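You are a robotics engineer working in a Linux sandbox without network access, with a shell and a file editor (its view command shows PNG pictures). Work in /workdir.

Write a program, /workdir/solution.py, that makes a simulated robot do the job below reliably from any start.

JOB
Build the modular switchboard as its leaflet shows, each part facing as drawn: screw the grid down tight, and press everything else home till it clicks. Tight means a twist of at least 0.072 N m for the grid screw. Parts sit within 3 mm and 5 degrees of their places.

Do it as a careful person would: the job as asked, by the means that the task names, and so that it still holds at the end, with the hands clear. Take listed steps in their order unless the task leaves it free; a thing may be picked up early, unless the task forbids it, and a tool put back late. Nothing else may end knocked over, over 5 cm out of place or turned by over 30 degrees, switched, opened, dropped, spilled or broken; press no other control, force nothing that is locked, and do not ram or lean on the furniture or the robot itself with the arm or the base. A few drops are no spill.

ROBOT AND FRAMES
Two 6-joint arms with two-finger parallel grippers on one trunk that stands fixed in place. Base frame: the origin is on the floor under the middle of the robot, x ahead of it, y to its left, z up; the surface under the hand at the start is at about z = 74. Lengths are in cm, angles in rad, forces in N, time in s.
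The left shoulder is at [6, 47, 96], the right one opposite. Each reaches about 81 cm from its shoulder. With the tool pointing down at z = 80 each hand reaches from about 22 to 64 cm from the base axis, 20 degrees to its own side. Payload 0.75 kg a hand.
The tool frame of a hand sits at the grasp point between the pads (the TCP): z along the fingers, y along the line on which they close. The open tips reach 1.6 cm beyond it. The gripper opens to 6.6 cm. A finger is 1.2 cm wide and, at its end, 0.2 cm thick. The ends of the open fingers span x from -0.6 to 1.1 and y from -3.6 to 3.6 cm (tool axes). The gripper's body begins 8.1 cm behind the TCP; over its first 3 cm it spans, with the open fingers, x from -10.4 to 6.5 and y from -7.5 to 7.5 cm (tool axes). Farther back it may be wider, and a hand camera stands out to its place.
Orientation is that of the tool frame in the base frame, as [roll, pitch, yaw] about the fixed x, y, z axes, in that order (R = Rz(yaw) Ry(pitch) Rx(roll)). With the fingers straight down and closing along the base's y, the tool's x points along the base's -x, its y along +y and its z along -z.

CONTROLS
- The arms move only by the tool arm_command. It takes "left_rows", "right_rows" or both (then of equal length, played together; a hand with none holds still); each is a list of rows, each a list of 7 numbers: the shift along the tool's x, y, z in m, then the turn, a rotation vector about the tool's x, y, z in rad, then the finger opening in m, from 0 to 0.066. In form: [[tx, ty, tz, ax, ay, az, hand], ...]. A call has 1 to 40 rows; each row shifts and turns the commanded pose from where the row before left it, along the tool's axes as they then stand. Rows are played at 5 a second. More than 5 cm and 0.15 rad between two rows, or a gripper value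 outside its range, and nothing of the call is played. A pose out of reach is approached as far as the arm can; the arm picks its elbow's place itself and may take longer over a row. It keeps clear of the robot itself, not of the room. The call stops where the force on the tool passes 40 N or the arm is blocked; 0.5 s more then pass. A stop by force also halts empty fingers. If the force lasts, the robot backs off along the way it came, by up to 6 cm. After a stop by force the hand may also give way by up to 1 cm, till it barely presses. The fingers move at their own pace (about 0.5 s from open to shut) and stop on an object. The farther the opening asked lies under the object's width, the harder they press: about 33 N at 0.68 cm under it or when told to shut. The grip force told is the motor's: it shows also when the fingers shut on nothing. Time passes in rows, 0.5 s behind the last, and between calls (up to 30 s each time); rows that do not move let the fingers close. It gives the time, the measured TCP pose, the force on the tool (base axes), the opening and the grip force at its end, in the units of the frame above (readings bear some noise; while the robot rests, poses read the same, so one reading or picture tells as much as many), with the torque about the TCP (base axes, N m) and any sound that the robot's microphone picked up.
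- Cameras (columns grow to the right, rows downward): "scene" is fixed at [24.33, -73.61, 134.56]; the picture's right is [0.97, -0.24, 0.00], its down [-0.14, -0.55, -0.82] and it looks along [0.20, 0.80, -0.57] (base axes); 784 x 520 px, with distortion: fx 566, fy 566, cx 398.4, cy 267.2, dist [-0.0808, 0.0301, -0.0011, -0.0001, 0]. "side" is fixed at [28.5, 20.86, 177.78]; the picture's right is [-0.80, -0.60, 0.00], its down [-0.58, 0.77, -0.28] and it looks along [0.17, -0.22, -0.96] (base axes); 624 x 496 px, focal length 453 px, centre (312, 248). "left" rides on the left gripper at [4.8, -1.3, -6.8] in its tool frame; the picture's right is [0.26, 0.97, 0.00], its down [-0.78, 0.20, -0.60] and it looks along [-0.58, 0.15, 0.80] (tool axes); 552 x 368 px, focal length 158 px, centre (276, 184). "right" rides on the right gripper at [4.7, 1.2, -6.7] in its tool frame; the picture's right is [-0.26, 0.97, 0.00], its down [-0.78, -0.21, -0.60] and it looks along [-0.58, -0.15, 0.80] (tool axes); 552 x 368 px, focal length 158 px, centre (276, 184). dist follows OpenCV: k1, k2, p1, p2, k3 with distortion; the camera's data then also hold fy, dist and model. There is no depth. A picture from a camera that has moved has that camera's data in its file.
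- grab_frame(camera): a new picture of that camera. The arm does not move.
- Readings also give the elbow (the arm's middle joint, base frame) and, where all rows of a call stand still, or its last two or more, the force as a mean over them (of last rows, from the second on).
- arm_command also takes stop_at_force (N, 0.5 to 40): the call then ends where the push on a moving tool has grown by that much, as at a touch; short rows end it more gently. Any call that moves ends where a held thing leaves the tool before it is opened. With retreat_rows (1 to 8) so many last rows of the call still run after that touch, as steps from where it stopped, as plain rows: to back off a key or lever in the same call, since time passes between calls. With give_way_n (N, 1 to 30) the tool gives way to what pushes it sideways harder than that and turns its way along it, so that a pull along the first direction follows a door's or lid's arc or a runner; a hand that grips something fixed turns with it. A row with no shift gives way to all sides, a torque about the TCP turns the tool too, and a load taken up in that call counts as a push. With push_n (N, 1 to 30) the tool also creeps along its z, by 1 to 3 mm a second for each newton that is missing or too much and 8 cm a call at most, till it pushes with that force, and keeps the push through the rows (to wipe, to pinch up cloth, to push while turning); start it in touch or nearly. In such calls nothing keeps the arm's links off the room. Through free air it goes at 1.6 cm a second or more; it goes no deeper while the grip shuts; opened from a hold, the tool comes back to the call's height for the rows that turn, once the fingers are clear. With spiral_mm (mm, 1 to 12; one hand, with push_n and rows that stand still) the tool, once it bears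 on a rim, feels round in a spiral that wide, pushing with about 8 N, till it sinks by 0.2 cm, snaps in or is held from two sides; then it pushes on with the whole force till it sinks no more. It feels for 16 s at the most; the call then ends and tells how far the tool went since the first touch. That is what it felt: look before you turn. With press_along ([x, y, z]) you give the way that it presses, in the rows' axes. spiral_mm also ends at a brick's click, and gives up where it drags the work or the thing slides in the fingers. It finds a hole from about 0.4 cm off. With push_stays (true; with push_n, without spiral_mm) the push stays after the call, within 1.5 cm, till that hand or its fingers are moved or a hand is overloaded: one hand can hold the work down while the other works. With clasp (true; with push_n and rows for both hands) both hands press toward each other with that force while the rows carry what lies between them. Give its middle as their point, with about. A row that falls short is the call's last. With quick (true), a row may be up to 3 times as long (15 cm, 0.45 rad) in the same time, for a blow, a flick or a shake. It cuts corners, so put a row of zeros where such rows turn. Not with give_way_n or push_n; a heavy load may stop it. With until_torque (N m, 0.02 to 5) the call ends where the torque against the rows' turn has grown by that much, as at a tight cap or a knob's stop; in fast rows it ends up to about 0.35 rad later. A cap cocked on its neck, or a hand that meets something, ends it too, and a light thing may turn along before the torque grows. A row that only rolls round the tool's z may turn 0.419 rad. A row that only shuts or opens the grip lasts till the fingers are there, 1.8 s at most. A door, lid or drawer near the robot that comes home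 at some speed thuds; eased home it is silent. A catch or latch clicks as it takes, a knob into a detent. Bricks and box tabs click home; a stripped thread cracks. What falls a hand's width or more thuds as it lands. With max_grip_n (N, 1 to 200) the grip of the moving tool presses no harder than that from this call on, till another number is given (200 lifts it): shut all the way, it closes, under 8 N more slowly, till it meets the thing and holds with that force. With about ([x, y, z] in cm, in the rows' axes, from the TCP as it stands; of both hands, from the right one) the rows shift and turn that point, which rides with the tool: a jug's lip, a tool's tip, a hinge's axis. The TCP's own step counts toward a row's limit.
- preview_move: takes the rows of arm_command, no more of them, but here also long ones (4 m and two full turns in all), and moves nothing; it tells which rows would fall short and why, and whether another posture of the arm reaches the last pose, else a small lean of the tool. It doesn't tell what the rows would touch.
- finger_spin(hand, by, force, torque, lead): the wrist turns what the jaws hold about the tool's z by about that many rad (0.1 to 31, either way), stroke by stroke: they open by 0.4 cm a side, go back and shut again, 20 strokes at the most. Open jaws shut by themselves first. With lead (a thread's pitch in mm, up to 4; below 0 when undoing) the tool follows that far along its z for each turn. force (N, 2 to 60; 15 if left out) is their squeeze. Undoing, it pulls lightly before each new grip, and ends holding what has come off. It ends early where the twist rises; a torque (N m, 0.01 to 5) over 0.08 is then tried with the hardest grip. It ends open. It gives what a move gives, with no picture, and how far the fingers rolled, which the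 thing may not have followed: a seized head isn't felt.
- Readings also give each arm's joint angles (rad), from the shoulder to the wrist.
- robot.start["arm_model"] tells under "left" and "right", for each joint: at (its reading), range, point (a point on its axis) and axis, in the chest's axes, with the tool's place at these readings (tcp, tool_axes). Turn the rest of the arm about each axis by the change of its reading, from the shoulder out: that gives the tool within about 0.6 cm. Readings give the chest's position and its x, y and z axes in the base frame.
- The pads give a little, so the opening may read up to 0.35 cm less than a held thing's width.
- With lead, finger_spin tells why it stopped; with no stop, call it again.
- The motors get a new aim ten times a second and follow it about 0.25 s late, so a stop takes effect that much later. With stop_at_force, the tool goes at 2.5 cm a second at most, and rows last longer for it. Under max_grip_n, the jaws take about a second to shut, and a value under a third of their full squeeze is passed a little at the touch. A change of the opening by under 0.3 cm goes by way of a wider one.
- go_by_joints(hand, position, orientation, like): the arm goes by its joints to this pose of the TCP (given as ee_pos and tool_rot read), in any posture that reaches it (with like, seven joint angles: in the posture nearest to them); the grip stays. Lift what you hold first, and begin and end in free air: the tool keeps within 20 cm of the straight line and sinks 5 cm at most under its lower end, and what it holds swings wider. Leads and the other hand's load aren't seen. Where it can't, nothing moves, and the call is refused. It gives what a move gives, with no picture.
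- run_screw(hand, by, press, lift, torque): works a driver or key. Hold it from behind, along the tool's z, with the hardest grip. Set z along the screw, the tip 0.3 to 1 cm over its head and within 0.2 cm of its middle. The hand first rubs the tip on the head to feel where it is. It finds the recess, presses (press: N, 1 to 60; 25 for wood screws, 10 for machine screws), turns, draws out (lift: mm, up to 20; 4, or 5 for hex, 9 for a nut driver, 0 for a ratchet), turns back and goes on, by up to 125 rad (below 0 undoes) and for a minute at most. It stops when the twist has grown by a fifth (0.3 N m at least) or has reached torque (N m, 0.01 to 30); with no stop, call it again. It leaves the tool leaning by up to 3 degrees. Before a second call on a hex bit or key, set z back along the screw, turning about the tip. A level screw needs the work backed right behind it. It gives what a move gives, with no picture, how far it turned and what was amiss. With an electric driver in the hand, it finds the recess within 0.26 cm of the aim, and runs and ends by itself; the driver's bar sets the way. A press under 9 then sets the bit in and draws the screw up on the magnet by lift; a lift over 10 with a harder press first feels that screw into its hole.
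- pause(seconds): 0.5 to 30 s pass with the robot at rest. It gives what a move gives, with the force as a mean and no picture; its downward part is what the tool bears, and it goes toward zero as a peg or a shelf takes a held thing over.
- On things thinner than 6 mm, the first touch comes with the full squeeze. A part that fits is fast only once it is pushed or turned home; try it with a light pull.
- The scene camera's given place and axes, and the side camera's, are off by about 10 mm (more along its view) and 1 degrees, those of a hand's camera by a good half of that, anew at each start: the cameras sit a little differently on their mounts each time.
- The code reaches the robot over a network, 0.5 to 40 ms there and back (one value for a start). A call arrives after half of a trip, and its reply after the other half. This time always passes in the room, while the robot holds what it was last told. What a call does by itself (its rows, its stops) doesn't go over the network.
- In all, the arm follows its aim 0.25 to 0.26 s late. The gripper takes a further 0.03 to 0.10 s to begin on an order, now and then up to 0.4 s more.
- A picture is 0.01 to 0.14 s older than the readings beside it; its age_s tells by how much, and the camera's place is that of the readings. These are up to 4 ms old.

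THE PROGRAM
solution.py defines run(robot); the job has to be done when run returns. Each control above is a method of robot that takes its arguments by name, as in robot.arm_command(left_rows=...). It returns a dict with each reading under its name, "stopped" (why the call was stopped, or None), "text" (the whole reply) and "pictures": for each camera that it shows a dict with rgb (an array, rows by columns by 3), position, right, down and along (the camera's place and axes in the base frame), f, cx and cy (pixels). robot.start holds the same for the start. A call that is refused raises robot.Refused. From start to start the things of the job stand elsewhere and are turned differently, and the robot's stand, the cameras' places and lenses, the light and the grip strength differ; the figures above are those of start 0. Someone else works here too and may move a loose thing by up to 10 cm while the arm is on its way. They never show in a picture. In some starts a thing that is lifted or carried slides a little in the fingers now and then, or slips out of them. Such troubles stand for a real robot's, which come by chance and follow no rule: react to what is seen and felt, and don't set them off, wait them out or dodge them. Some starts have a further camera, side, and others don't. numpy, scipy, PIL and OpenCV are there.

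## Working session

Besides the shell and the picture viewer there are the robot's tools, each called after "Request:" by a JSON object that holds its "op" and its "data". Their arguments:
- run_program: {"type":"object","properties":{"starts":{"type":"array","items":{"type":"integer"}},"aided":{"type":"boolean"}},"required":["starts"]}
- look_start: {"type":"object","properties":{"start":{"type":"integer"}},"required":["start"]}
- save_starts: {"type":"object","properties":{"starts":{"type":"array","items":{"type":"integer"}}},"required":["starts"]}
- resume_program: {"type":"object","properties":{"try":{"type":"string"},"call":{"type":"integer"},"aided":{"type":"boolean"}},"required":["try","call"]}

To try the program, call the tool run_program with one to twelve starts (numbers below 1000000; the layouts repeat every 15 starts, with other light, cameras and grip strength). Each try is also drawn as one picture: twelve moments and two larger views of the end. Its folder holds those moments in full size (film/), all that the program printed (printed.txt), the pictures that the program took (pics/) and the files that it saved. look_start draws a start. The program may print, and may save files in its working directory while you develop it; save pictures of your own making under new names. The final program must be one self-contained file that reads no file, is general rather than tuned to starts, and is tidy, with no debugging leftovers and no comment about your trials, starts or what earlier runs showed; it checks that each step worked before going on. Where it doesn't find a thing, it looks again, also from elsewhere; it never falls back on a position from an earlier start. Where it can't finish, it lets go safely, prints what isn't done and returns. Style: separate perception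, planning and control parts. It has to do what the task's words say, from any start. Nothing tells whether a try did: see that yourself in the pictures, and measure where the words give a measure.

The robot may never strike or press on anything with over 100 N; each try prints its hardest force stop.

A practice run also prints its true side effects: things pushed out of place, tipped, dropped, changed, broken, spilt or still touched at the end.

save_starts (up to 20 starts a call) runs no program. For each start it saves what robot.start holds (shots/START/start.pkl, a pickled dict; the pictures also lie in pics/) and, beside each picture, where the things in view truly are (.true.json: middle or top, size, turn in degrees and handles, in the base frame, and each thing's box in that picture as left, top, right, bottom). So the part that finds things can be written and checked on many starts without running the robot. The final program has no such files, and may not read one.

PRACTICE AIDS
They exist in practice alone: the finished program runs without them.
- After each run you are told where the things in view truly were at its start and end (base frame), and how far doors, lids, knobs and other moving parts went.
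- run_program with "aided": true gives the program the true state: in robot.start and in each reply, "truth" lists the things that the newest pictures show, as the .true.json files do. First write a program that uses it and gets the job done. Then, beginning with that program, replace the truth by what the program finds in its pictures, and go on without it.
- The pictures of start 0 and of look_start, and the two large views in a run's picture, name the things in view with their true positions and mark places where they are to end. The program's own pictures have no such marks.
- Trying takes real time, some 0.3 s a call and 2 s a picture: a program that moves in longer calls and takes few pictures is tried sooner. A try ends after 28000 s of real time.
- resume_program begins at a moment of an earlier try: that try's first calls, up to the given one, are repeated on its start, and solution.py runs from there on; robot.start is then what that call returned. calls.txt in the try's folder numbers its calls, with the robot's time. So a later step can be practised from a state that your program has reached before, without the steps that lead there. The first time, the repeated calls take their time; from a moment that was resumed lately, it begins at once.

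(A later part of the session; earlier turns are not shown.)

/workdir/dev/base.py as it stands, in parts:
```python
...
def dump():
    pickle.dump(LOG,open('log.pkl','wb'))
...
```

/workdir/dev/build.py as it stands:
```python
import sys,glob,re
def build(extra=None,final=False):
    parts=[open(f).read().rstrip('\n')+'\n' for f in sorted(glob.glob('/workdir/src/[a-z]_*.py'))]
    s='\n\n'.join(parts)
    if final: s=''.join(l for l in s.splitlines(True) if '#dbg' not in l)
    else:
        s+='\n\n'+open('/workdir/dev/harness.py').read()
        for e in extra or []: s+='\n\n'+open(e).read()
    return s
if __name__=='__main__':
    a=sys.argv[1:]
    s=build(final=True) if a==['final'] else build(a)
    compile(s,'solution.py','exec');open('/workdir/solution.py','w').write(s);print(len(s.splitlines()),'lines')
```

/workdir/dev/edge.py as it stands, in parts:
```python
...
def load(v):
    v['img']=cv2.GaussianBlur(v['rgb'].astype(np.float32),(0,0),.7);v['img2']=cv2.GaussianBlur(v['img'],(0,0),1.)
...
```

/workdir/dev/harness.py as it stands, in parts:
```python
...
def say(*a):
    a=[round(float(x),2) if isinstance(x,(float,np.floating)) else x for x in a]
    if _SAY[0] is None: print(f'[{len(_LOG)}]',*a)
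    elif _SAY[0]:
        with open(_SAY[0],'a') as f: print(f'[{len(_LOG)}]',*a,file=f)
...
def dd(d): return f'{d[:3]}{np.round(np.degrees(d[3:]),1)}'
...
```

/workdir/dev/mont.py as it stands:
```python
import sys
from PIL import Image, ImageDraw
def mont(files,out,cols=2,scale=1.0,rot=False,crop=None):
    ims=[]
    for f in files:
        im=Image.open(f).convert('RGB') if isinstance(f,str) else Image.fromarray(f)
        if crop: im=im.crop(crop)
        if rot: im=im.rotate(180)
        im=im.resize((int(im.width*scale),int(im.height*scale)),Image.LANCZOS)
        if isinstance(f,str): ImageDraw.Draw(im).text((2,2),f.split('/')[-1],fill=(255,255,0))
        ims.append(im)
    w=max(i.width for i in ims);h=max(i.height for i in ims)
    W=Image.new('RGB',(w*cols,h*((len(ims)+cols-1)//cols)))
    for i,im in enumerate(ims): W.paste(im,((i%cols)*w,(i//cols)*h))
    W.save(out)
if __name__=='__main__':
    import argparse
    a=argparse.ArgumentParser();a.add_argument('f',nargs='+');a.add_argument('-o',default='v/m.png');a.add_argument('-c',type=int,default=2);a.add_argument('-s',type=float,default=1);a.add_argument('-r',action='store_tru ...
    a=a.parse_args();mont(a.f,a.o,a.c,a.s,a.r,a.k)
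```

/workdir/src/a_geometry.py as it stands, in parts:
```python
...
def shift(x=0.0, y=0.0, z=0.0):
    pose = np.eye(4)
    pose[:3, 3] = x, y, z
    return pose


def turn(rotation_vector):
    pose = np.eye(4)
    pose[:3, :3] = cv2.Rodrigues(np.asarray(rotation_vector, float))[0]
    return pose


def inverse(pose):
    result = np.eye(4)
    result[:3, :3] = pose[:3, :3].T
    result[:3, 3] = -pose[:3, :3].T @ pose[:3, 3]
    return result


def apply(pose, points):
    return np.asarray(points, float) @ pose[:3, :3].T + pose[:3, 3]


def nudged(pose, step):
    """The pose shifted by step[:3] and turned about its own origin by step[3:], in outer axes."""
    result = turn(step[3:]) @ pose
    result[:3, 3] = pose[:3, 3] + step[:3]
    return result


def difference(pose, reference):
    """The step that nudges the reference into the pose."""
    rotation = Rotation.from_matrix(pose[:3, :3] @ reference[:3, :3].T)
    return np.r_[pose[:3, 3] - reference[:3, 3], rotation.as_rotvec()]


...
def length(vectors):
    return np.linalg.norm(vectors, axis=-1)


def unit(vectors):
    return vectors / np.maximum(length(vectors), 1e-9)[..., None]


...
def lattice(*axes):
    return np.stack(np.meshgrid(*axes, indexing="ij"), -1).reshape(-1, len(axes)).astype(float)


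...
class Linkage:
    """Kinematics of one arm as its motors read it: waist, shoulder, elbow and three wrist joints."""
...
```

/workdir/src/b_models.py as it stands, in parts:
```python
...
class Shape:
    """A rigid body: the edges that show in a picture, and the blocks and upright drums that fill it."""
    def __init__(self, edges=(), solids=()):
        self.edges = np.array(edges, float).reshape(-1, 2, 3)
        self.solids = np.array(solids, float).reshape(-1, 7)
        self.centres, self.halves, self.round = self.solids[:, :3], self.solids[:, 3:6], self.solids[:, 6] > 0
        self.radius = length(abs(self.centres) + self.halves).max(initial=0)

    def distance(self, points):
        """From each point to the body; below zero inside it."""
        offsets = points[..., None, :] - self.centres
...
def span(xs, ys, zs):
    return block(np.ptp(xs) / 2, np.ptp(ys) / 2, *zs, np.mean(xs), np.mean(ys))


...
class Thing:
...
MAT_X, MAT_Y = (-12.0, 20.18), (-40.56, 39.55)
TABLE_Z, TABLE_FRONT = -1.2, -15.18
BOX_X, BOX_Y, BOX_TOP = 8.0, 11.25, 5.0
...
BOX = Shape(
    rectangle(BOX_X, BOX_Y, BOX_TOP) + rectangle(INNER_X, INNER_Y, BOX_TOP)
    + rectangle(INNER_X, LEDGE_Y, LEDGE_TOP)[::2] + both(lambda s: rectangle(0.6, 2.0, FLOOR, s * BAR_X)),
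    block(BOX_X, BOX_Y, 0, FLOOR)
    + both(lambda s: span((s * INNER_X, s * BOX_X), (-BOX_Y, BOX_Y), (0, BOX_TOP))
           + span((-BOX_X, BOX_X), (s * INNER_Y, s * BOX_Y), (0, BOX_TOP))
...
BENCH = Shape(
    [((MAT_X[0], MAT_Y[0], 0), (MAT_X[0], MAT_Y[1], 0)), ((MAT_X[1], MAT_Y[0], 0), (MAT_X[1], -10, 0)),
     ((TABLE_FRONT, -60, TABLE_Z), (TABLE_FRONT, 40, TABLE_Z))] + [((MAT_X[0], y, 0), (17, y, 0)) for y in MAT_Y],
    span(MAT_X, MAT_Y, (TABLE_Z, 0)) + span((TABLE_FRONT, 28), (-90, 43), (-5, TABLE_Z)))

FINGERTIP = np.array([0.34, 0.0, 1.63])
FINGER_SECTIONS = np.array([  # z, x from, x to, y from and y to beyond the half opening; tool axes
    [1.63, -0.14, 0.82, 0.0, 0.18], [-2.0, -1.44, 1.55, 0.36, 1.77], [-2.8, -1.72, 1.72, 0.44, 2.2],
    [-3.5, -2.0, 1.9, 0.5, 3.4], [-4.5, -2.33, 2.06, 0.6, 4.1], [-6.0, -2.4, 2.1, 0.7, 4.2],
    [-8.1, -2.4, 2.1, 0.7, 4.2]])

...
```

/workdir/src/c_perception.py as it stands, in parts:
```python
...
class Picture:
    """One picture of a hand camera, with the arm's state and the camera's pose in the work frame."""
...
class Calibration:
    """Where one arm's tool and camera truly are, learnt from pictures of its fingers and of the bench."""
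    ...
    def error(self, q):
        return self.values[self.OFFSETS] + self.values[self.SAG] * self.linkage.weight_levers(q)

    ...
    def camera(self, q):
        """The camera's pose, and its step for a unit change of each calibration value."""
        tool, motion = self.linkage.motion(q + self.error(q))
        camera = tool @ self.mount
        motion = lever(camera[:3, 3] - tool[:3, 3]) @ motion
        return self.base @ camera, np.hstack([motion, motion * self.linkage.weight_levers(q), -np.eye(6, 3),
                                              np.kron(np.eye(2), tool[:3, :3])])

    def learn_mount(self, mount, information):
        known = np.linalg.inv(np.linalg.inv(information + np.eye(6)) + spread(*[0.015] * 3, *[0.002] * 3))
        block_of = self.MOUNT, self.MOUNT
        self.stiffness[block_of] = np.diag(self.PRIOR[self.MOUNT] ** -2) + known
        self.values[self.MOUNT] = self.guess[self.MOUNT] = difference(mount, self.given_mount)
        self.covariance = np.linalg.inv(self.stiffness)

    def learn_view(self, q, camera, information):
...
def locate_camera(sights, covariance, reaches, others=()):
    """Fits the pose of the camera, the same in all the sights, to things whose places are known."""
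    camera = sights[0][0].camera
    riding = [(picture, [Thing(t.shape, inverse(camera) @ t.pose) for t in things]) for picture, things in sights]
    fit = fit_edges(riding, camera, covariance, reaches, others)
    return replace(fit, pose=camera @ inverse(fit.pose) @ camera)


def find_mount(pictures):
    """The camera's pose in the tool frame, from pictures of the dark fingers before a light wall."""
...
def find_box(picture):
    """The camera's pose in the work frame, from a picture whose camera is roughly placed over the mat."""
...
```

View /workdir/v/m.png

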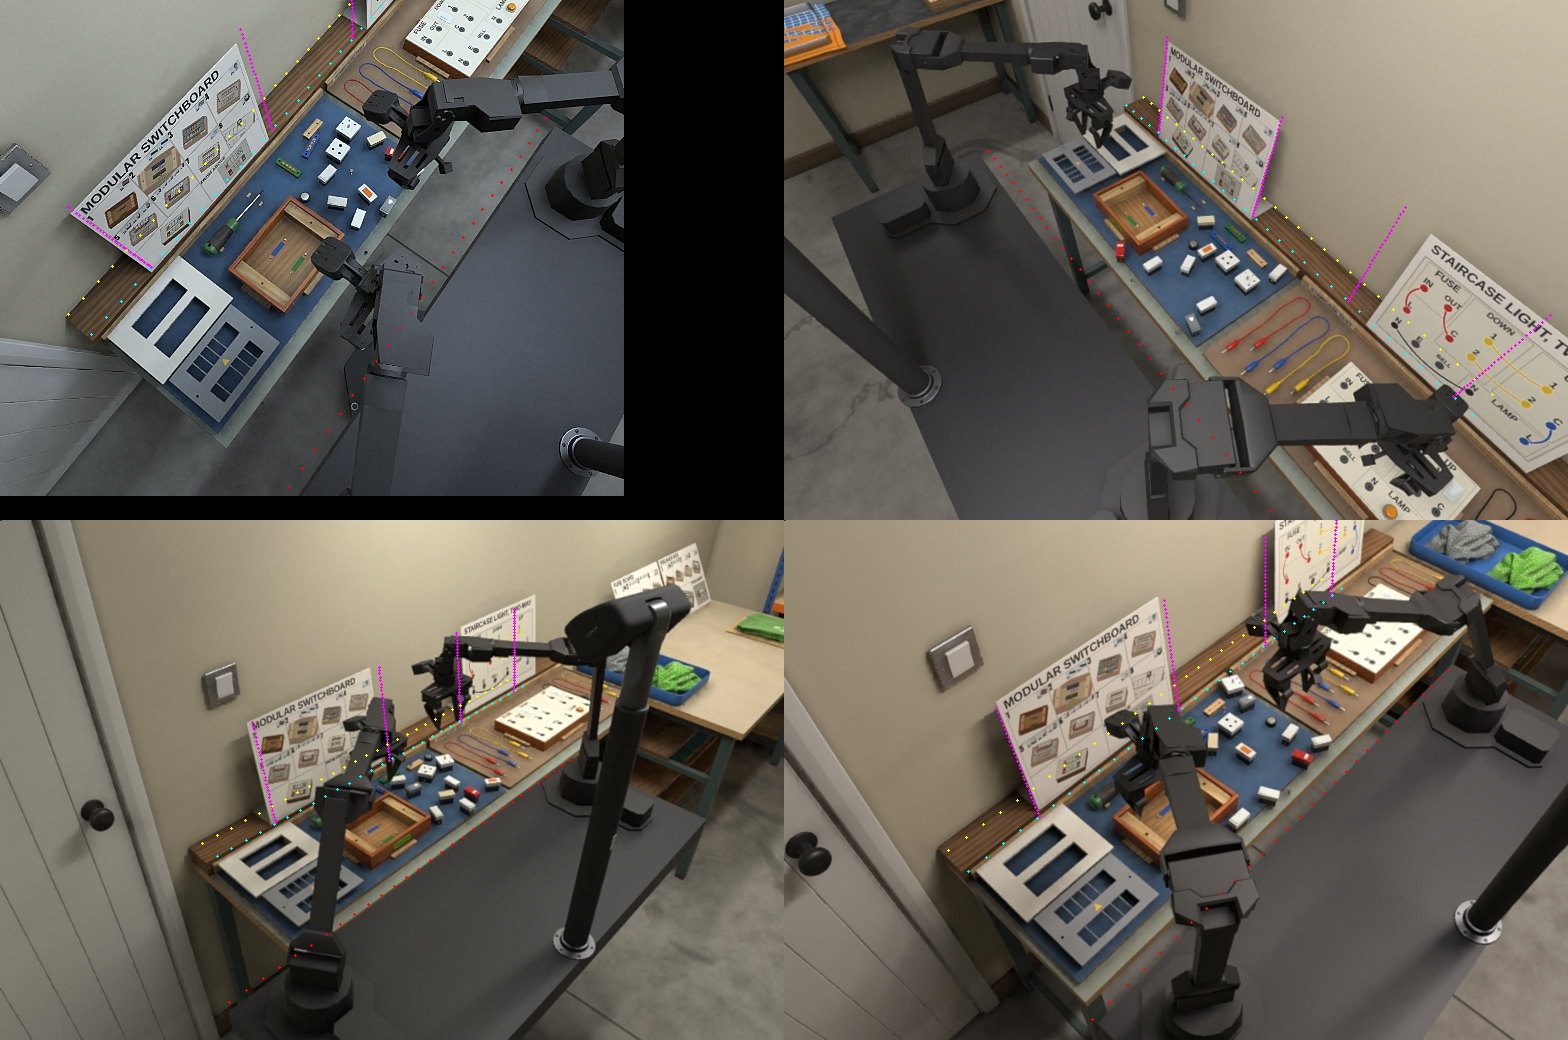

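```bash
cd /workdir && python3 - <<'E'
s=open('src/b_models.py').read()
s=s.replace('''[-2.8, -1.72, 1.72, 0.44, 2.2],
    [-3.5, -2.0, 1.9, 0.5, 3.4], [-4.5, -2.33, 2.06, 0.6, 4.1], [-6.0, -2.4, 2.1, 0.7, 4.2],
    [-8.1, -2.4, 2.1, 0.7, 4.2]])''','''[-2.8, -1.72, 1.72, 0.44, 2.5],
    [-3.5, -2.0, 1.9, 0.5, 3.0], [-4.5, -2.33, 2.06, 0.6, 3.1], [-6.0, -2.4, 2.1, 0.7, 3.0],
    [-8.1, -2.4, 2.1, 0.7, 3.0]])''')
s=s.replace('''FINGERTIP =''','''ROOM = Shape(solids=span((MAT_X[1], 22), (-90, 43), (0, 2)) + span((21, 28), (-90, 43), (0, 5.5))
             + span((27, 35), (-120, 90), (0, 90)) + span((-12, 20), (-62, -42.6), (TABLE_Z, 1.3))
             + span((-12, 20), (-100, -62), (0, 8)) + span((20, 28), (-100, -55), (0, 36))
             + sum((span((20.3 + step, 28), (-21.7, 21.7), (4, 12 + 8 * step)) for step in range(4)), []))
STAND = Shape(solids=span((-30, 18.5), (-62, 62), (60, 83.5)))

WIDEST = 6.6
FINGERTIP =''')
s+='''

def hand_points(opening, mount):
    """Points on the hand's surface in tool axes, and the room that each should have to spare."""
    heights = np.array([1.63, 1.2, 0.7, 0.1, -0.6, -1.3, -2.0, -2.8, -3.5, -4.5, -6.0])
    sections = np.array([np.interp(-heights, -FINGER_SECTIONS[:, 0], column) for column in FINGER_SECTIONS.T]).T
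    points = [lattice(np.linspace(x0, x1, 3), side * (opening / 2 + np.array([y0, y1])), [z])
              for z, x0, x1, y0, y1 in sections for side in (-1, 1)]
    points += [lattice([-3.5, 0, 3], np.linspace(-7, 7, 7), [-8.1, -11]), lattice([-4, 4], [-4, 4], [-15, -19, -23]),
               lattice([-10.4, -8, -6], [-2.5, 0, 2.5], [-9, -13.5]),
               mount[:3, 3] + lattice([-1, 0.5, 2], [-1.8, 0, 1.8], [0.7, -2.5])]
    points = np.concatenate(points)
    return points, np.interp(-points[:, 2], [-1, 3, 8], [0, 0.2, 0.7])
'''
open('src/b_models.py','w').write(s)
E
cat > src/d_planning.py <<'E'
# ======================================================================================
# Planning
# ======================================================================================

LEANS = lattice(*[np.linspace(-40, 40, 9) * DEG] * 2, [0])
ATTITUDES = np.array([turn(lean) @ turn(roll * Z) @ FINGERS_DOWN for lean in LEANS[length(LEANS) < 43 * DEG]
                      for roll in np.arange(-180, 180, 20) * DEG])


class Failure(Exception):
    """A step did not work."""


def strain(arm, tools):
    """How hard it is for the arm to work at these tool poses; infinite where it cannot."""
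    linkage, q = arm.linkage, arm.calibration.joints(tools)
    spare = np.minimum(q - linkage.low, linkage.high - q).min(-1)
    bend = np.minimum(q[..., 2], (q + arm.calibration.error(q))[..., 2]) - linkage.crank
    cost = (np.maximum(0.65 - bend, 0) / 0.15) ** 2 + (np.maximum(0.3 - spare, 0) / 0.15) ** 2
    return np.where((spare > 0.1) & (bend > 0.27) & (q[..., 4] > 0.3), cost, np.inf)


def clearance(body, tools, things):
    """For each tool pose, the least room between the body (points with their margins) and the things."""
    points, margins = body
    placed = points @ np.swapaxes(tools[..., :3, :3], -1, -2) + tools[..., None, :3, 3]
    room = np.full(placed.shape[:-1], 5.0)
    for thing in things:
        local = apply(inverse(thing.pose), placed)
        near = ((local > thing.shape.low - 4) & (local < thing.shape.high + 4)).all(-1)
        room[near] = np.minimum(room[near], thing.shape.distance(local[near]))
    return (room - margins).min(-1)


def within_reach(arm, tool):
    """The tool pose, leant towards the shoulder as far as it takes for the arm to reach it."""
    shoulder = apply(arm.calibration.base, arm.linkage.shoulder)
    for _ in range(45):
        if length(tool[:3, 3] - tool[:3, 2] * arm.linkage.hand - shoulder) < arm.linkage.span - 0.7:
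            break
        tool = nudged(tool, np.r_[0, 0, 0, DEG * unit(np.cross(shoulder - tool[:3, 3], tool[:3, 2]))])
    return tool


def sweep(arm, start, goal, pace=1.0):
    """Tool poses, a row apart, along a straight line; the last joint turns evenly, within its range."""
    rolls = arm.calibration.joints(np.array([start, goal]))[:, 5]
    swing = unit(np.cross(start[:3, 2], goal[:3, 2])) * np.arccos(np.clip(start[:3, 2] @ goal[:3, 2], -1, 1))
    way = goal[:3, 3] - start[:3, 3]
    count = int(max(length(way) / 3.5, (np.ptp(rolls) + length(swing) + length(way[:2]) / 50) / 0.13) / pace) + 1
    poses = []
    for fraction in np.arange(1, count) / count:
        pose = within_reach(arm, nudged(start, fraction * np.r_[way, swing]))
        roll = rolls[0] + fraction * (rolls[1] - rolls[0]) - arm.calibration.joints(pose)[5]
        poses.append(pose @ turn(arm.linkage.sense * roll * Z))
    return poses + [goal]


def route(arm, goal, things):
    """The lowest free way to the goal: straight up, across, and straight down."""
    start, body = arm.tool, arm.body()
    tips = [pose[2, 3] for pose in (start, goal)]
    best, best_room = None, 0.3
    for retreat, rise in itertools.product((0, 5, 10), (0, 1.5, 3, 4.5, 6, 8, 10, 13, 16)):
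        ends = [within_reach(arm, shift(z=max(min(tips) + rise - pose[2, 3], 0)) @ pose) for pose in (start, goal)]
        stops = [ends[0], *(within_reach(arm, shift(-retreat) @ end) for end in ends if retreat), ends[1]]
        across = [pose for a, b in itertools.pairwise(stops) for pose in sweep(arm, a, b)]
        room = clearance(body, np.array([ends[0], *across]), things).min()
        if room > best_room + 0.1:
            best, best_room = sweep(arm, start, ends[0], 0.6) + across + sweep(arm, ends[1], goal, 0.5), room
        if room > 1.8:
            break
    if best is None:
        raise Failure("there is no free way for the arm")
    return best


def viewpoints(arm, target, distance, things):
    """Free tool poses from which the hand camera has the target in the open part of its picture."""
    eye = arm.calibration.mount[:3, 3]
    tools = ATTITUDES.copy()
    tools[:, :3, 3] = target - tools[:, :3, :3] @ (eye + distance * unit(Z - 0.2 * unit(eye * [1, 1, 0])))
    tools = tools[strain(arm, tools) < 2]
    return tools[clearance(arm.body(), tools, things) > 2]
E
python3 - <<'E'
s=open('/workdir/src/b_models.py').read()
s=s.replace('''.max(initial=0)
''','''.max(initial=0)
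        self.low = (self.centres - self.halves).min(0, initial=np.inf)
        self.high = (self.centres + self.halves).max(0, initial=-np.inf)
''',1)
open('/workdir/src/b_models.py','w').write(s)
E
cat > src/e_control.py <<'E'
# ======================================================================================
# Control
# ======================================================================================


def camera_pose(shot):
    pose = shift(*shot["position"])
    pose[:3, :3] = Rotation.from_matrix(np.array([shot["right"], shot["down"], shot["along"]]).T).as_matrix()
    return pose


class Arm:
    """Moves one arm in the work frame, and makes up for the friction in its joints."""

    SLACK = np.array([2.5, 13, 8, 4, 5, 4]) * 1e-3

    def __init__(self, robot, side):
        self.robot, self.side = robot, side
        self.linkage = Linkage(robot.start, side)
        self.read(robot.start)
        mount = inverse(self.linkage.pose(self.q)) @ camera_pose(robot.start["pictures"][side])
        self.calibration = Calibration(self.linkage, mount)
        self.lead = np.zeros(6)
        self.opening = WIDEST
        self.load = None

    def read(self, reply):
        pose = shift(*reply[self.side + "_ee_pos"])
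        pose[:3, :3] = Rotation.from_euler("xyz", reply[self.side + "_tool_rot"]).as_matrix()
        self.q = self.linkage.joints(pose)
        self.force = np.array(reply[self.side + "_contact_force"])
        self.width = reply[self.side + "_width"]
        self.reply = reply

    @property
    def tool(self):
        return self.calibration.tool(self.q)

    def body(self):
        """Points on the hand and on what it holds, with their margins."""
        points, margins = hand_points(max(self.width, self.opening), self.calibration.mount)
        if self.load:
            held = apply(self.load.pose, self.load.shape.surface())
            points, margins = np.r_[points, held], np.r_[margins, np.zeros(len(held))]
        return points, margins

    def command(self, aims, **options):
        """Plays one row for each set of joint angles that the motors are to aim at."""
        start, poses = self.q, [self.linkage.pose(q) for q in (self.q + self.lead, *aims)]
        rows = []
        for before, after in itertools.pairwise(poses):
            step = difference(inverse(before) @ after, shift())
            count = int(max(length(step[:3]) / 4.9, length(step[3:]) / 0.149)) + 1
            rows += [[*apply(turn(-step[3:] * i / count), step[:3] / count / 100), *step[3:] / count,
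                      self.opening / 100] for i in range(count)]
        for first in range(0, len(rows), 40):
            chunk = np.round(rows[first:first + 40], 7).tolist()
            self.read(self.robot.arm_command(**{self.side + "_rows": chunk}, **options))
            if self.reply["stopped"]:
                break
        self.lead = np.clip(aims[-1] - self.q, -self.SLACK, self.SLACK)
        return self.reply

    def follow(self, tools, **options):
        """Runs through the tool poses, each motor leading its joint by the slack that friction takes up."""
        q, lead, aims = self.q, self.lead, []
        for target in self.calibration.joints(np.array(tools)):
            step = target - q
            lead = lead + (np.sign(step) * self.SLACK - lead) * np.minimum(abs(step) / (0.4 * self.SLACK), 1)
            aims.append(target + lead)
            q = target
        return self.command(aims, **options)

    def go(self, goal, pace=1.0, **options):
        return self.follow(sweep(self, self.tool, goal, pace), **options)

    def travel(self, goal, things):
        if self.follow(route(self, goal, things))["stopped"]:
            raise Failure("the arm was stopped on its way: " + self.reply["stopped"])

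    def set_grip(self, opening, rows=2, **options):
        self.opening = float(np.clip(opening, 0, WIDEST))
        return self.command([self.q + self.lead] * rows, **options)

    def picture(self):
        shot = self.robot.grab_frame(camera=self.side)["pictures"][self.side]
        q = self.linkage.joints(camera_pose(shot) @ inverse(self.calibration.given_mount))
        self.lead, self.q = self.lead + self.q - q, q
        return Picture(shot, q, self.width, self.calibration.mount, self.calibration.camera(q)[0])

    @property
    def rest(self):
        """A pose on the arm's own side, out of the other arm's way."""
        return self.calibration.base @ shift(*self.linkage.shoulder + [29, 0, 10]) @ FINGERS_DOWN
E
cat > src/f_job.py <<'E'
class Job:
    def __init__(self, robot):
        self.robot = robot
        self.arms = [Arm(robot, side) for side in ("left", "right")]
        self.landmarks = [Thing(BOX), Thing(BENCH)]
        self.parts = []

    def things(self, arm):
        return [*self.landmarks, Thing(ROOM), Thing(STAND, arm.calibration.base), Thing(Shape(solids=span((-15,20),(-42,42),(0,4.5))))]

    def look(self, arm):
        picture, calibration = arm.picture(), arm.calibration
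        doubt = calibration.doubt(picture.joints)
        blur = picture.focal * np.sqrt(np.trace(doubt[:3, :3]) / picture.eye[2] ** 2 + np.trace(doubt[3:, 3:]))
        reaches = [reach for reach in (14, 9, 6, 4) if reach < 3 * blur] + [3, 2]
        fit = locate_camera([(picture, self.landmarks)], doubt, reaches)
        say('look', arm.side, blur, fit.found, fit.sought, dd(difference(fit.pose, picture.camera)))  #dbg
        if fit.found > 40 and fit.share > 0.6:
            picture.camera = fit.pose
            calibration.learn_view(picture.joints, fit.pose, fit.information)
        return picture

    def calibrate(self, arm):
        calibration, outward = arm.calibration, np.sign(arm.linkage.shoulder[1])
        for y, pitch in ((38, 0.9), (30, 1.0), (44, 0.8)):
            arm.go(calibration.base @ shift(35, outward * y, 112) @ turn(-pitch * Y) @ FINGERS_DOWN)
            pictures = []
            for opening in (0.8, 3.5, WIDEST):
                arm.set_grip(opening, 4)
                pictures.append(arm.picture())
            fit = find_mount(pictures)
            say('mount', fit.found, fit.sought, dd(difference(fit.pose, calibration.given_mount)))  #dbg
            if fit.share > 0.8:
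                break
        else:
            raise Failure("the camera does not show its fingers")
        calibration.learn_mount(fit.pose, fit.information)
        for x, y in ((38, 6), (35, -4), (40, 16), (33, 6)):
            arm.go(within_reach(arm, calibration.base @ shift(x, y, 99) @ turn(-outward * 0.3 * X) @ FINGERS_DOWN))
            picture = arm.picture()
            fit = find_box(picture)
            say('box', fit.found, fit.sought)  #dbg
            if fit.found > 120 and fit.share > 0.8:
                break
        else:
            raise Failure("the wall box is not to be seen")
        calibration.learn_view(picture.joints, fit.pose, fit.information)
        for target, distance, limit in [((0, 0), 24, 0.7), ((0, 0), 22, 0.9), ((0, 0), 20, 1.2), ((0, 0), 18, 1.5), ((0, 0), 17, 2), ((-4, 10 * outward), 20, 2), ((0, 0), 16, 2), ((-5, 18 * outward), 20, 2), ((0, 0), 16, 2), ((0, 0), 16, 2)]:
            tools = viewpoints(arm, np.array([*target, BOX_TOP]), distance, self.things(arm))[::3]
            joints = calibration.joints(tools)
            near = length(joints - arm.q) < limit
            doubts = [np.linalg.det(calibration.doubt(q)) for q in joints[near]]
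            if doubts:
                arm.travel(tools[near][np.argmax(doubts)], self.things(arm))
                self.look(arm)
        arm.travel(arm.rest, self.things(arm))
        v = calibration.values; say('calibration', np.degrees(v[:6]), np.degrees(v[7:11]), v[12:15], dd(v[15:]))  #dbg
E
cat > dev/x_common.py <<'E'
BOXES={0:(50.2,2),8:(50.2,2),1:(40.2,2),2:(40.2,7),4:(40.2,7),5:(40.2,7),9:(40.2,7),13:(40.2,7),3:(45.2,2),14:(45.2,2),6:(40.2,-3),10:(40.2,-3),7:(40.2,17),11:(45.2,17),12:(40.2,12)}
def origin(arm):
    o=arm.calibration.values[12:15];return np.array([round((o[0]-.2)/5)*5+.2,round((o[1]-2)/5)*5+2,75.2])
def truth(J,name,arm,cam=None):
    if cam: J.robot.grab_frame(camera=cam)
    out=[]
    for t in J.robot.truth:
        if name in t['name']:
            out.append(shift(*(np.r_[t['centre'][:2],t['foot_top_z'][0]]-origin(arm)))@turn((t['yaw']+90)*DEG*Z))
    return out
def tell(J,name,arm,cam=None):
    if cam: J.robot.grab_frame(camera=cam)
    for t in J.robot.truth:
        if name in t['name']: say('   truth',t['name'],np.array(t['centre'])-origin(arm),'foot/top',np.array(t['foot_top_z'])-75.2,'yaw',t['yaw']+90,'tilt',t['tilt'])
def report(arm,tag,goal=None):
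    r=arm.reply
    extra=[l for l in r['text'].split('\n') if not l.startswith(('left_','right_','chest','clock','truth'))]
    say(tag,'tip',apply(arm.tool,FINGERTIP),'' if goal is None else dd(difference(arm.tool,goal)),'F',arm.force,'T',r[arm.side+'_ft_torque'],'w',arm.width,'g',r[arm.side+'_grip_force'],extra)
def descend(arm,goal,heights=(1.5,.7,.3,0),pace=.3):
    for h in heights:
        arm.go(shift(z=h)@goal,pace)
    report(arm,'descend',goal)
def grasp_pose(part,z,yaw,tilt=0,x=0,y=0):
    return part@shift(x,y,z)@turn(yaw*Z)@turn(tilt*Y)@FINGERS_DOWN@shift(*-FINGERTIP)
E
cat > dev/x1.py <<'E'
def experiment(robot):
    J=Job(robot);L,R=J.arms
    for a in J.arms: a.go(shift(z=4)@a.tool);a.go(a.rest)
    for a in J.arms: J.calibrate(a)
    _pk.dump([a.calibration.__dict__|{'linkage':None} for a in J.arms],open('cal.pkl','wb'))
    say('calls',len(_LOG))
E
python3 dev/build.py dev/x_common.py dev/x1.py
```

```text
876 lines
```

Request:
{"op": "run_program", "data": {"starts": [1], "aided": true}}

```text
start 1: the program ran to its end; ended at 116 s after 64 calls; force stops 0; side effects: none; picture: runs/007_start1/film.png
truly, at the start (base frame, cm): grey module grid middle [36.2, 29.0, 77.6], turned -90.0 degrees; blue neutral bar middle [52.2, -18.5, 75.9], turned -90.0 degrees; green earth bar middle [57.2, -18.5, 75.9], turned -90.0 degrees; grid screw middle [46.6, -26.8, 76.1], turned 159.0 degrees; grid screw middle [54.9, -10.8, 76.1], turned 31.0 degrees; amber indicator module middle [36.4, -33.0, 76.9], turned 134.0 degrees; white rocker switch middle [30.6, -13.4, 76.9], turned -138.0 degrees; white rocker switch middle [40.0, -27.4, 76.9], turned -90.0 degrees; white rocker switch middle [26.7, -6.2, 75.7], turned -2.0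 degrees; fan regulator middle [51.6, -26.8, 77.4], turned -89.0 degrees; red power switch middle [32.5, -27.4, 76.9], turned -90.0 degrees; socket module middle [42.3, -20.7, 76.9], turned -10.0 degrees; cream blank module middle [29.3, -36.9, 76.9], turned 103.0 degrees; white rocker switch middle [43.4, -14.3, 76.9], turned -132.0 degrees; grey bell push middle [33.8, -22.0, 76.9], turned 25.0 degrees; white cover plate middle [51.8, 29.0, 77.7], turned -90.0 degrees
truly, at the end (base frame, cm): grey module grid middle [36.2, 29.0, 77.6], turned -90.0 degrees; blue neutral bar middle [52.2, -18.5, 75.9], turned -90.0 degrees; green earth bar middle [57.2, -18.5, 75.9], turned -90.0 degrees; grid screw middle [46.6, -26.8, 76.1], turned 159.0 degrees; grid screw middle [54.9, -10.8, 76.1], turned 31.0 degrees; amber indicator module middle [36.4, -33.0, 76.9], turned 134.0 degrees; white rocker switch middle [30.6, -13.4, 76.9], turned -138.0 degrees; white rocker switch middle [40.0, -27.4, 76.9], turned -90.0 degrees; white rocker switch middle [26.7, -6.2, 75.7], turned -2.0 degrees; fan regulator middle [51.6, -26.8, 77.4], turned -89.0 degrees; red power switch middle [32.5, -27.4, 76.9], turned -90.0 degrees; socket module middle [42.3, -20.7, 76.9], turned -10.0 degrees; cream blank module middle [29.3, -36.9, 76.9], turned 103.0 degrees; white rocker switch middle [43.4, -14.3, 76.9], turned -132.0 degrees; grey bell push middle [33.8, -22.0, 76.9], turned 25.0 degrees; white cover plate middle [51.8, 29.0, 77.7], turned -90.0 degrees
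```

```bash
cd /workdir && d=$(ls -d runs/* | tail -1); echo $d; cat $d/say.txt; tail -3 $d/calls.txt | cut -c1-300
```

```text
runs/007_start1
[11] mount 142 144 [-0.24  0.07  0.08][ 0.1 -0.   0. ]
[13] box 215 226
[15] look left 3.87 195 203 [-0.22  0.01  0.05][-0.5 -0.3 -0.3]
[17] look left 2.95 180 185 [ 0.03 -0.15  0.08][ 0.2  0.3 -0. ]
[19] look left 2.34 208 215 [-0.12 -0.04 -0.02][-0.   0.   0.1]
[21] look left 2.24 181 192 [-0.05 -0.09 -0.01][-0.1  0.   0. ]
[23] look left 2.17 200 212 [-0.03  0.   -0.12][ 0.4  0.1 -0.2]
[25] look left 2.19 151 163 [-0.1   0.11 -0.07][-0.1  0.1 -0.2]
[27] look left 1.99 211 228 [ 0.05  0.03 -0.06][-0.3  0.1 -0.2]
[29] look left 1.93 114 121 [-0.05  0.03 -0.05][ 0.  -0.  -0.1]
[31] look left 1.8 242 262 [0.03 0.01 0.  ][ 0.2  0.1 -0. ]
[33] look left 1.98 190 196 [ 0.11 -0.04  0.1 ][0.1 0.1 0.1]
[34] calibration [ 0.63 -0.19  0.7  -0.59 -1.49  0.73] [-0.08 -0.29  0.44 -0.01] [40.21  1.85 75.06] [-0.26  0.05  0.07][ 0.2 -0.1  0. ]
[41] mount 144 144 [ 0.22 -0.35  0.03][ 0.3 -0.2  0.3]
[43] box 204 225
[45] look right 3.7 208 213 [-0.07  0.07  0.09][ 0.1 -0.2  0.1]
[47] look right 2.63 190 191 [0.06 0.09 0.05][-0.1 -0.1 -0.1]
[49] look right 2.42 183 188 [ 0.01  0.08 -0.06][0.  0.2 0.1]
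[51] look right 2.65 188 211 [-0.06  0.09 -0.02][ 0.3 -0.1 -0. ]
[53] look right 2.16 233 235 [-0.04  0.12  0.01][ 0.   0.3 -0. ]
[55] look right 2.06 219 224 [-0.13  0.11 -0.07][-0.4  0.2 -0.1]
[57] look right 1.98 193 239 [-0.07  0.07  0.01][ 0.1  0.1 -0. ]
[59] look right 2.09 149 156 [-0.09  0.05  0.04][ 0.   0.1 -0. ]
[61] look right 2.06 163 187 [0.02 0.07 0.02][-0.   0.1 -0. ]
[63] look right 1.77 280 290 [-0.04  0.05 -0.01][0.  0.1 0. ]
[64] calibration [ 0.14  0.01 -0.35 -0.32  0.96 -0.44] [ 0.06 -0.08  0.02  0.13] [40.1   1.96 75.14] [ 0.23 -0.43  0.05][ 0.2 -0.4  0.2]
[64] calls 64
[64] real 76.77 cpu 5.28
62 108.5 s arm_command
63 108.5 s grab_frame
64 115.7 s arm_command
```

```bash
cd /workdir && cp runs/007_start1/cal.pkl dev/cal1.pkl && cat >> dev/x_common.py <<'E'
def resumed(robot,n):
    st=_pk.load(open(f'/workdir/shots/{n}/start.pkl','rb'));now=robot.start;robot.start=st
    J=Job(robot)
    for a,c in zip(J.arms,_pk.load(open(f'/workdir/dev/cal{n}.pkl','rb'))):
        c['linkage']=a.linkage;a.calibration.__dict__.update(c)
    r=robot.pause(seconds=.5)
    for a in J.arms:
        a.read(r);a.opening=a.width if r[a.side+'_grip_force']<3 else 0
    return J
def axis_pose(arm,point,local,axis,roll):
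    z=unit(np.array(axis,float));x=unit(np.cross(Y+.3*X,z));T=np.eye(4);T[:3,:3]=np.c_[x,np.cross(z,x),z]
    for _ in range(3):
        T[:3,3]=point-T[:3,:3]@local
        T=T@turn(arm.linkage.sense*(roll-arm.calibration.joints(T)[5])*Z)
    T[:3,3]=point-T[:3,:3]@local
    return T
def best_flip(arm,g):
    h=g@shift(*FINGERTIP)@turn(np.pi*Z)@shift(*-FINGERTIP)
    return min((g,h),key=lambda t:abs(arm.calibration.joints(t)[5]-.7))
E
cat > dev/x2.py <<'E'
def experiment(robot):
    J=resumed(robot,1);L,R=J.arms
    P=np.array([-4,0,20.]);eye=L.calibration.mount[:3,3]
    L.go(axis_pose(L,P,eye+14*unit(Z-.25*unit(eye*[1,1,0])),(.5,-.85,-.15),0))
    for name,(x,y,yaw),z,gy,w in (('rocker',(40,-27.4,0),2.7,90,5.8),('green',(57.2,-18.5,0),.6,90,3.2),('fan',(51.6,-26.8,1),2.7,0,5.8),('screw',(46.6,-26.8,0),1.45,0,2.5)):
        part=shift(x-40.2,y-2)@turn(yaw*DEG*Z);g=best_flip(R,grasp_pose(part,z,gy*DEG))
        R.opening=w
        R.go(shift(z=8)@g);J.look(R)
        R.go(shift(z=3)@g,.5);J.look(R)
        descend(R,g);J.look(R)
        R.set_grip(0,4);report(R,'grip');J.look(R)
        R.go(shift(z=10)@g,.5);report(R,'lift');J.look(R);tell(J,name,R)
        for axis,roll in (((.5,.6,-.6),0),((.5,.6,-.6),1.5),((.3,.95,0),1.5),((.3,.95,0),0)):
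            R.go(axis_pose(R,P,FINGERTIP+Z,axis,roll));report(R,'show');L.picture()
        R.go(shift(z=10)@g);descend(R,g);R.set_grip(w,3);R.go(shift(z=10)@g,.5)
    P=np.array([-4,-8,24.])
    for roll in np.linspace(-2.4,2.4,7):
        R.go(axis_pose(R,P,-8*Z,(0,0,-1),roll));L.picture()
E
python3 dev/build.py dev/x_common.py dev/x2.py
```

```text
907 lines
```

Request:
{"op": "resume_program", "data": {"try": "007_start1", "call": 64, "aided": true}}

```text
start 1: the program ran to its end; ended at 322 s after 130 calls; force stops 5, the hardest at 56 N; side effects: none; picture: runs/008_start1/film.png
truly, at the start (base frame, cm): grey module grid middle [36.2, 29.0, 77.6], turned -90.0 degrees; blue neutral bar middle [52.2, -18.5, 75.9], turned -90.0 degrees; green earth bar middle [57.2, -18.5, 75.9], turned -90.0 degrees; grid screw middle [46.6, -26.8, 76.1], turned 159.0 degrees; grid screw middle [54.9, -10.8, 76.1], turned 31.0 degrees; amber indicator module middle [36.4, -33.0, 76.9], turned 134.0 degrees; white rocker switch middle [30.6, -13.4, 76.9], turned -138.0 degrees; white rocker switch middle [40.0, -27.4, 76.9], turned -90.0 degrees; white rocker switch middle [26.7, -6.2, 75.7], turned -2.0 degrees; fan regulator middle [51.6, -26.8, 77.4], turned -89.0 degrees; red power switch middle [32.5, -27.4, 76.9], turned -90.0 degrees; socket module middle [42.3, -20.7, 76.9], turned -10.0 degrees; cream blank module middle [29.3, -36.9, 76.9], turned 103.0 degrees; white rocker switch middle [43.4, -14.3, 76.9], turned -132.0 degrees; grey bell push middle [33.8, -22.0, 76.9], turned 25.0 degrees; white cover plate middle [51.8, 29.0, 77.7], turned -90.0 degrees
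truly, at the end (base frame, cm): grey module grid middle [36.2, 29.0, 77.6], turned -90.0 degrees; blue neutral bar middle [52.2, -18.5, 75.9], turned -90.0 degrees; green earth bar middle [57.2, -18.5, 75.9], turned -90.0 degrees; grid screw middle [46.6, -26.3, 76.1], turned 167.0 degrees; grid screw middle [54.9, -10.8, 76.1], turned 31.0 degrees; amber indicator module middle [37.6, -40.2, 76.1], turned 87.0 degrees; white rocker switch middle [38.8, -31.8, 76.9], turned -177.0 degrees; white rocker switch middle [39.8, -25.2, 76.9], turned -74.0 degrees; white rocker switch middle [26.7, -6.2, 75.7], turned -2.0 degrees; fan regulator middle [51.7, -26.5, 77.4], turned -89.0 degrees; red power switch middle [32.6, -28.4, 76.9], turned -121.0 degrees; socket module middle [43.8, -21.5, 76.9], turned 29.0 degrees; cream blank module middle [29.3, -36.9, 76.9], turned 103.0 degrees; white rocker switch middle [43.4, -14.3, 76.9], turned -132.0 degrees; grey bell push middle [38.4, -36.4, 76.9], turned -1.0 degrees; white cover plate middle [51.8, 29.0, 77.7], turned -90.0 degrees
```

```bash
cd /workdir && d=$(ls -d runs/* | tail -1); echo $d; grep -v look $d/say.txt | cut -c1-260; ls $d/pics | grep left.png | tr '\n' ' '
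```

```text
runs/008_start1
[10] descend tip [ -0.36 -29.61   2.27] [-0.16 -0.2  -0.43][-0.5  0.3  0.1] F [1.3 0.6 1.9] T [0.01, 0.12, -0.02] w 5.78 g 0.0 ["right joints allow a turn about the tool's z of: [0.873, -5.061]"]
[12] grip tip [ -0.36 -29.59   2.19]  F [1.2 1.5 6.9] T [-0.07, 0.26, -0.01] w 4.37 g 32.9 ["right joints allow a turn about the tool's z of: [0.873, -5.061]"]
[14] lift tip [ -0.38 -29.49  12.31]  F [ 0.  -0.3 -3.2] T [0.04, -0.15, 0.04] w 4.37 g 33.2 ["right joints allow a turn about the tool's z of: [0.873, -5.061]"]
[15]    truth white rocker switch [ -9.6 -15.4   1.7] foot/top [0.  3.5] yaw -48.0 tilt 0
[15]    truth white rocker switch [ -0.4 -29.3  11.8] foot/top [10.1 13.6] yaw 0.0 tilt 0
[15]    truth white rocker switch [-13.5  -8.2   0.5] foot/top [-1.2  2.3] yaw 88.0 tilt 0
[15]    truth white rocker switch [  3.2 -16.3   1.7] foot/top [0.  3.5] yaw -42.0 tilt 0
[16] show tip [-4.34 -0.87 20.17]  F [-2.7 -4.3  0.9] T [0.04, 0.02, 0.03] w 4.37 g 32.6 ["right joints allow a turn about the tool's z of: [2.967, -3.142]"]
[18] show tip [-4.45 -0.38 20.53]  F [ 2.2  2.2 -1.3] T [-0.1, 0.07, -0.08] w 4.37 g 33.3 ["right joints allow a turn about the tool's z of: [1.571, -4.538]"]
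[20] show tip [-3.95 -0.44 20.35]  F [0.2 0.7 1.7] T [-0.12, 0.13, -0.05] w 4.37 g 33.4 ['right hand out of reach, approached as far as the arm can: row 17 (row 17: joint 4 at its end (1 is at the shoulder); short by 0.3 cm and 0.07 rad)', "right joints allow 
[22] show tip [-3.96 -0.56 20.31]  F [0.3 1.4 2. ] T [-0.1, 0.12, 0.0] w 4.37 g 32.4 ['right hand out of reach, approached as far as the arm can: row 3 (row 3: joint 4 at its end (1 is at the shoulder); short by 0.2 cm and 0.087 rad)', "right joints allow a tu
[30] descend tip [ -1.19 -27.14   3.33] [-0.95  2.14  0.6 ][4.3 1.3 0.7] F [-10.3  10.8  23.3] T [-0.04, 0.56, -0.21] w 4.4 g 32.7 ['right hand out of reach, approached as far as the arm can: row 4 (row 4: joint 4 at its end (1 is at the shoulder); short by 0.
[40] descend tip [ 15.19 -19.6    3.7 ] [-1.78  0.8   3.08][ 3.3  2.7 -6.2] F [-1.   0.6  6. ] T [0.31, -1.28, -0.39] w 3.19 g 0.0 ['right hand out of reach, approached as far as the arm can: row 4 (row 4: joint 4 at its end (1 is at the shoulder); short by 0.
[42] grip tip [ 15.13 -19.68   3.6 ]  F [-4.3 -1.2  0.4] T [0.18, -0.43, -0.14] w 0.0 g 25.7 ["right joints allow a turn about the tool's z of: [4.014, -1.92]", 'stops so far: 4, the hardest at 53 N']
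[44] lift tip [ 16.08 -20.05   7.92]  F [-1.7 -0.3 -2.9] T [0.11, -0.12, -0.03] w 0.0 g 25.9 ['right hand out of reach, approached as far as the arm can: row 4 (row 4: joint 4 at its end (1 is at the shoulder); short by 0.3 cm and 0.07 rad)', "right joints all
[45]    truth green earth bar [ 17.  -20.5   0.7] foot/top [0.  1.4] yaw 0.0 tilt 0
[46] show tip [ 0.98 -6.36 18.54]  F [ 5.5  5.2 -0.8] T [-0.05, 0.13, -0.01] w 0.0 g 26.3 ['right hand out of reach, approached as far as the arm can: row 21 (row 21: joint 4 at its end (1 is at the shoulder); short by 0.8 cm and 0.07 rad)', "right joints allo
[48] show tip [ 0.28 -5.35 18.79]  F [ 4.4  6.4 -1.2] T [-0.12, 0.02, 0.03] w 0.0 g 25.7 ['right hand out of reach, approached as far as the arm can: row 3 (row 3: joint 4 at its end (1 is at the shoulder); short by 1.0 cm and 0.035 rad)', "right joints allow 
[50] show tip [-4.36 -0.95 20.21]  F [-3.4 -4.1  3.3] T [-0.11, 0.0, 0.03] w 0.0 g 26.1 ["right joints allow a turn about the tool's z of: [4.538, -1.396]", 'stops so far: 4, the hardest at 53 N']
[52] show tip [-4.36 -0.84 20.05]  F [-3.  -3.9  2. ] T [-0.04, 0.07, -0.06] w 0.0 g 25.2 ['right hand out of reach, approached as far as the arm can: row 12 (row 12: joint 6 at its end (1 is at the shoulder); short by 0.2 cm and 0.07 rad)', "right joints allo
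[58] descend tip [ 16.54 -18.65   5.84] [-0.48  1.7   5.21][ 5.3 -0.6 -0.5] F [-31.1 -13.4  21.2] T [0.99, -4.09, -0.93] w 0.0 g 0.0 ['right hand out of reach, approached as far as the arm can: row 4 (row 4: joint 4 at its end (1 is at the shoulder); short by 
[68] descend tip [ 11.28 -28.76   3.22] [-0.08 -0.07  0.5 ][ 3.6  1.4 -0.3] F [-1.8 -0.5  3.2] T [-0.08, 0.15, 0.0] w 5.81 g 0.1 ['right hand out of reach, approached as far as the arm can: row 3 (row 3: joint 4 at its end (1 is at the shoulder); short by 0.3 
[70] grip tip [ 11.32 -28.77   3.2 ]  F [-0.7  0.   4.3] T [-0.06, 0.19, 0.04] w 4.35 g 33.4 ["right joints allow a turn about the tool's z of: [5.76, -0.175]", 'stops so far: 5, the hardest at 56 N']
[72] lift tip [ 10.99 -28.84   8.31]  F [ 0.3  0.4 -3.7] T [0.09, -0.07, -0.02] w 4.35 g 32.9 ['right hand out of reach, approached as far as the arm can: row 4 (row 4: joint 4 at its end (1 is at the shoulder); short by 0.8 cm and 0.052 rad)', "right joints a
[73]    truth fan regulator [ 11.1 -28.7   7.4] foot/top [5.1 9.7] yaw 1.0 tilt 1
[74] show tip [-0.5  -8.47 17.22]  F [ 5.3  5.  -1.7] T [-0.06, 0.16, -0.01] w 4.35 g 33.1 ['right hand out of reach, approached as far as the arm can: row 12 (row 12: joint 4, 6 at its end (1 is at the shoulder); short by 1.2 cm and 0.122 rad)', "right joints
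[76] show tip [-1.31 -7.34 17.85]  F [ 3.3  2.  -2.8] T [0.03, 0.07, -0.01] w 4.35 g 32.5 ['right hand out of reach, approached as far as the arm can: row 4 (row 4: joint 4 at its end (1 is at the shoulder); short by 0.8 cm and 0.052 rad)', "right joints allow
[78] show tip [-4.6  -1.14 20.8 ]  F [-2.1 -3.1  3.1] T [-0.09, 0.05, 0.01] w 4.35 g 33.2 ["right joints allow a turn about the tool's z of: [4.712, -1.396]", 'stops so far: 5, the hardest at 56 N']
[80] show tip [-4.38 -0.82 20.28]  F [-2.8 -3.2  1.6] T [0.05, 0.01, -0.03] w 4.35 g 33.0 ['right hand out of reach, approached as far as the arm can: row 12 (row 12: joint 6 at its end (1 is at the shoulder); short by 0.2 cm and 0.07 rad)', "right joints allo
[86] descend tip [ 11.28 -28.72   3.4 ] [-0.09 -0.03  0.69][ 3.8  1.2 -0. ] F [-1.6 -0.4  1.7] T [-0.1, 0.08, 0.02] w 4.35 g 32.4 ['right hand out of reach, approached as far as the arm can: row 3 (row 3: joint 4 at its end (1 is at the shoulder); short by 0.4
[96] descend tip [  6.22 -28.8    1.53] [-0.14 -0.09  0.07][3.2 1.3 0. ] F [-0.9 -1.3  1.7] T [-0.04, 0.14, 0.01] w 2.54 g 0.0 ["right joints allow a turn about the tool's z of: [0.0, 0.0]", 'stops so far: 5, the hardest at 56 N']
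[98] grip tip [  6.24 -28.76   1.49]  F [-1.7 -0.8  2.2] T [-0.02, 0.13, 0.04] w 0.76 g 33.0 ["right joints allow a turn about the tool's z of: [0.0, 0.0]", 'stops so far: 5, the hardest at 56 N']
[100] lift tip [  5.96 -28.8    5.46]  F [-0.5  0.5 -4.1] T [0.11, -0.14, -0.03] w 0.76 g 32.9 ['right hand out of reach, approached as far as the arm can: row 3 (row 3: joint 4 at its end (1 is at the shoulder); short by 0.8 cm and 0.052 rad)', "right joints 
[101]    truth grid screw [  6.  -28.5   5. ] foot/top [4. 6.] yaw 260.0 tilt 8
[101]    truth grid screw [ 14.7 -12.8   0.9] foot/top [0.  1.8] yaw 121.0 tilt 0
[102] show tip [-1.45 -9.03 15.98]  F [ 2.5  3.5 -0.8] T [-0.05, 0.15, -0.05] w 0.76 g 33.0 ['right hand out of reach, approached as far as the arm can: row 12 (row 12: joint 4, 6 at its end (1 is at the shoulder); short by 1.4 cm and 0.087 rad)', "right joint
[104] show tip [-1.9  -7.45 17.37]  F [ 2.8  2.4 -2.7] T [-0.05, 0.12, -0.03] w 0.76 g 32.9 ['right hand out of reach, approached as far as the arm can: row 4 (row 4: joint 4 at its end (1 is at the shoulder); short by 0.9 cm and 0.052 rad)', "right joints all
[106] show tip [-4.48 -1.05 21.01]  F [-2.  -3.2  2.2] T [-0.15, 0.0, 0.06] w 0.78 g 33.6 ["right joints allow a turn about the tool's z of: [4.712, -1.396]", 'stops so far: 5, the hardest at 56 N']
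[108] show tip [-4.33 -0.91 20.28]  F [-2.9 -2.3  1.9] T [0.14, 0.01, 0.0] w 0.78 g 33.1 ['right hand out of reach, approached as far as the arm can: row 12 (row 12: joint 6 at its end (1 is at the shoulder); short by 0.2 cm and 0.07 rad)', "right joints allow
[114] descend tip [  6.4  -28.61   1.58] [0.03 0.09 0.12][3.4 0.9 0. ] F [0.8 1.  2.6] T [-0.09, 0.1, 0.05] w 0.78 g 33.4 ['right hand out of reach, approached as far as the arm can: row 4 (row 4: joint 4 at its end (1 is at the shoulder); short by 0.2 cm and 
[130] real 196.58 cpu 1.72
100_left.png 102_left.png 104_left.png 107_left.png 135_left.png 137_left.png 139_left.png 142_left.png 166_left.png 168_left.png 171_left.png 173_left.png 197_left.png 199_left.png 201_left.png 203_left.png 213_left.png 215_left.png 217_left.png 219_left.png 221_left.png 223_left.png 226_left.png 
```

```bash
cd /workdir && python3 dev/mont.py runs/008_start1/pics/{100,102,104,107,171,173,201,203}_left.png -o v/m.png -c 4 -s 2.6 -k 200 50 350 200
```

```text
(no output)
```

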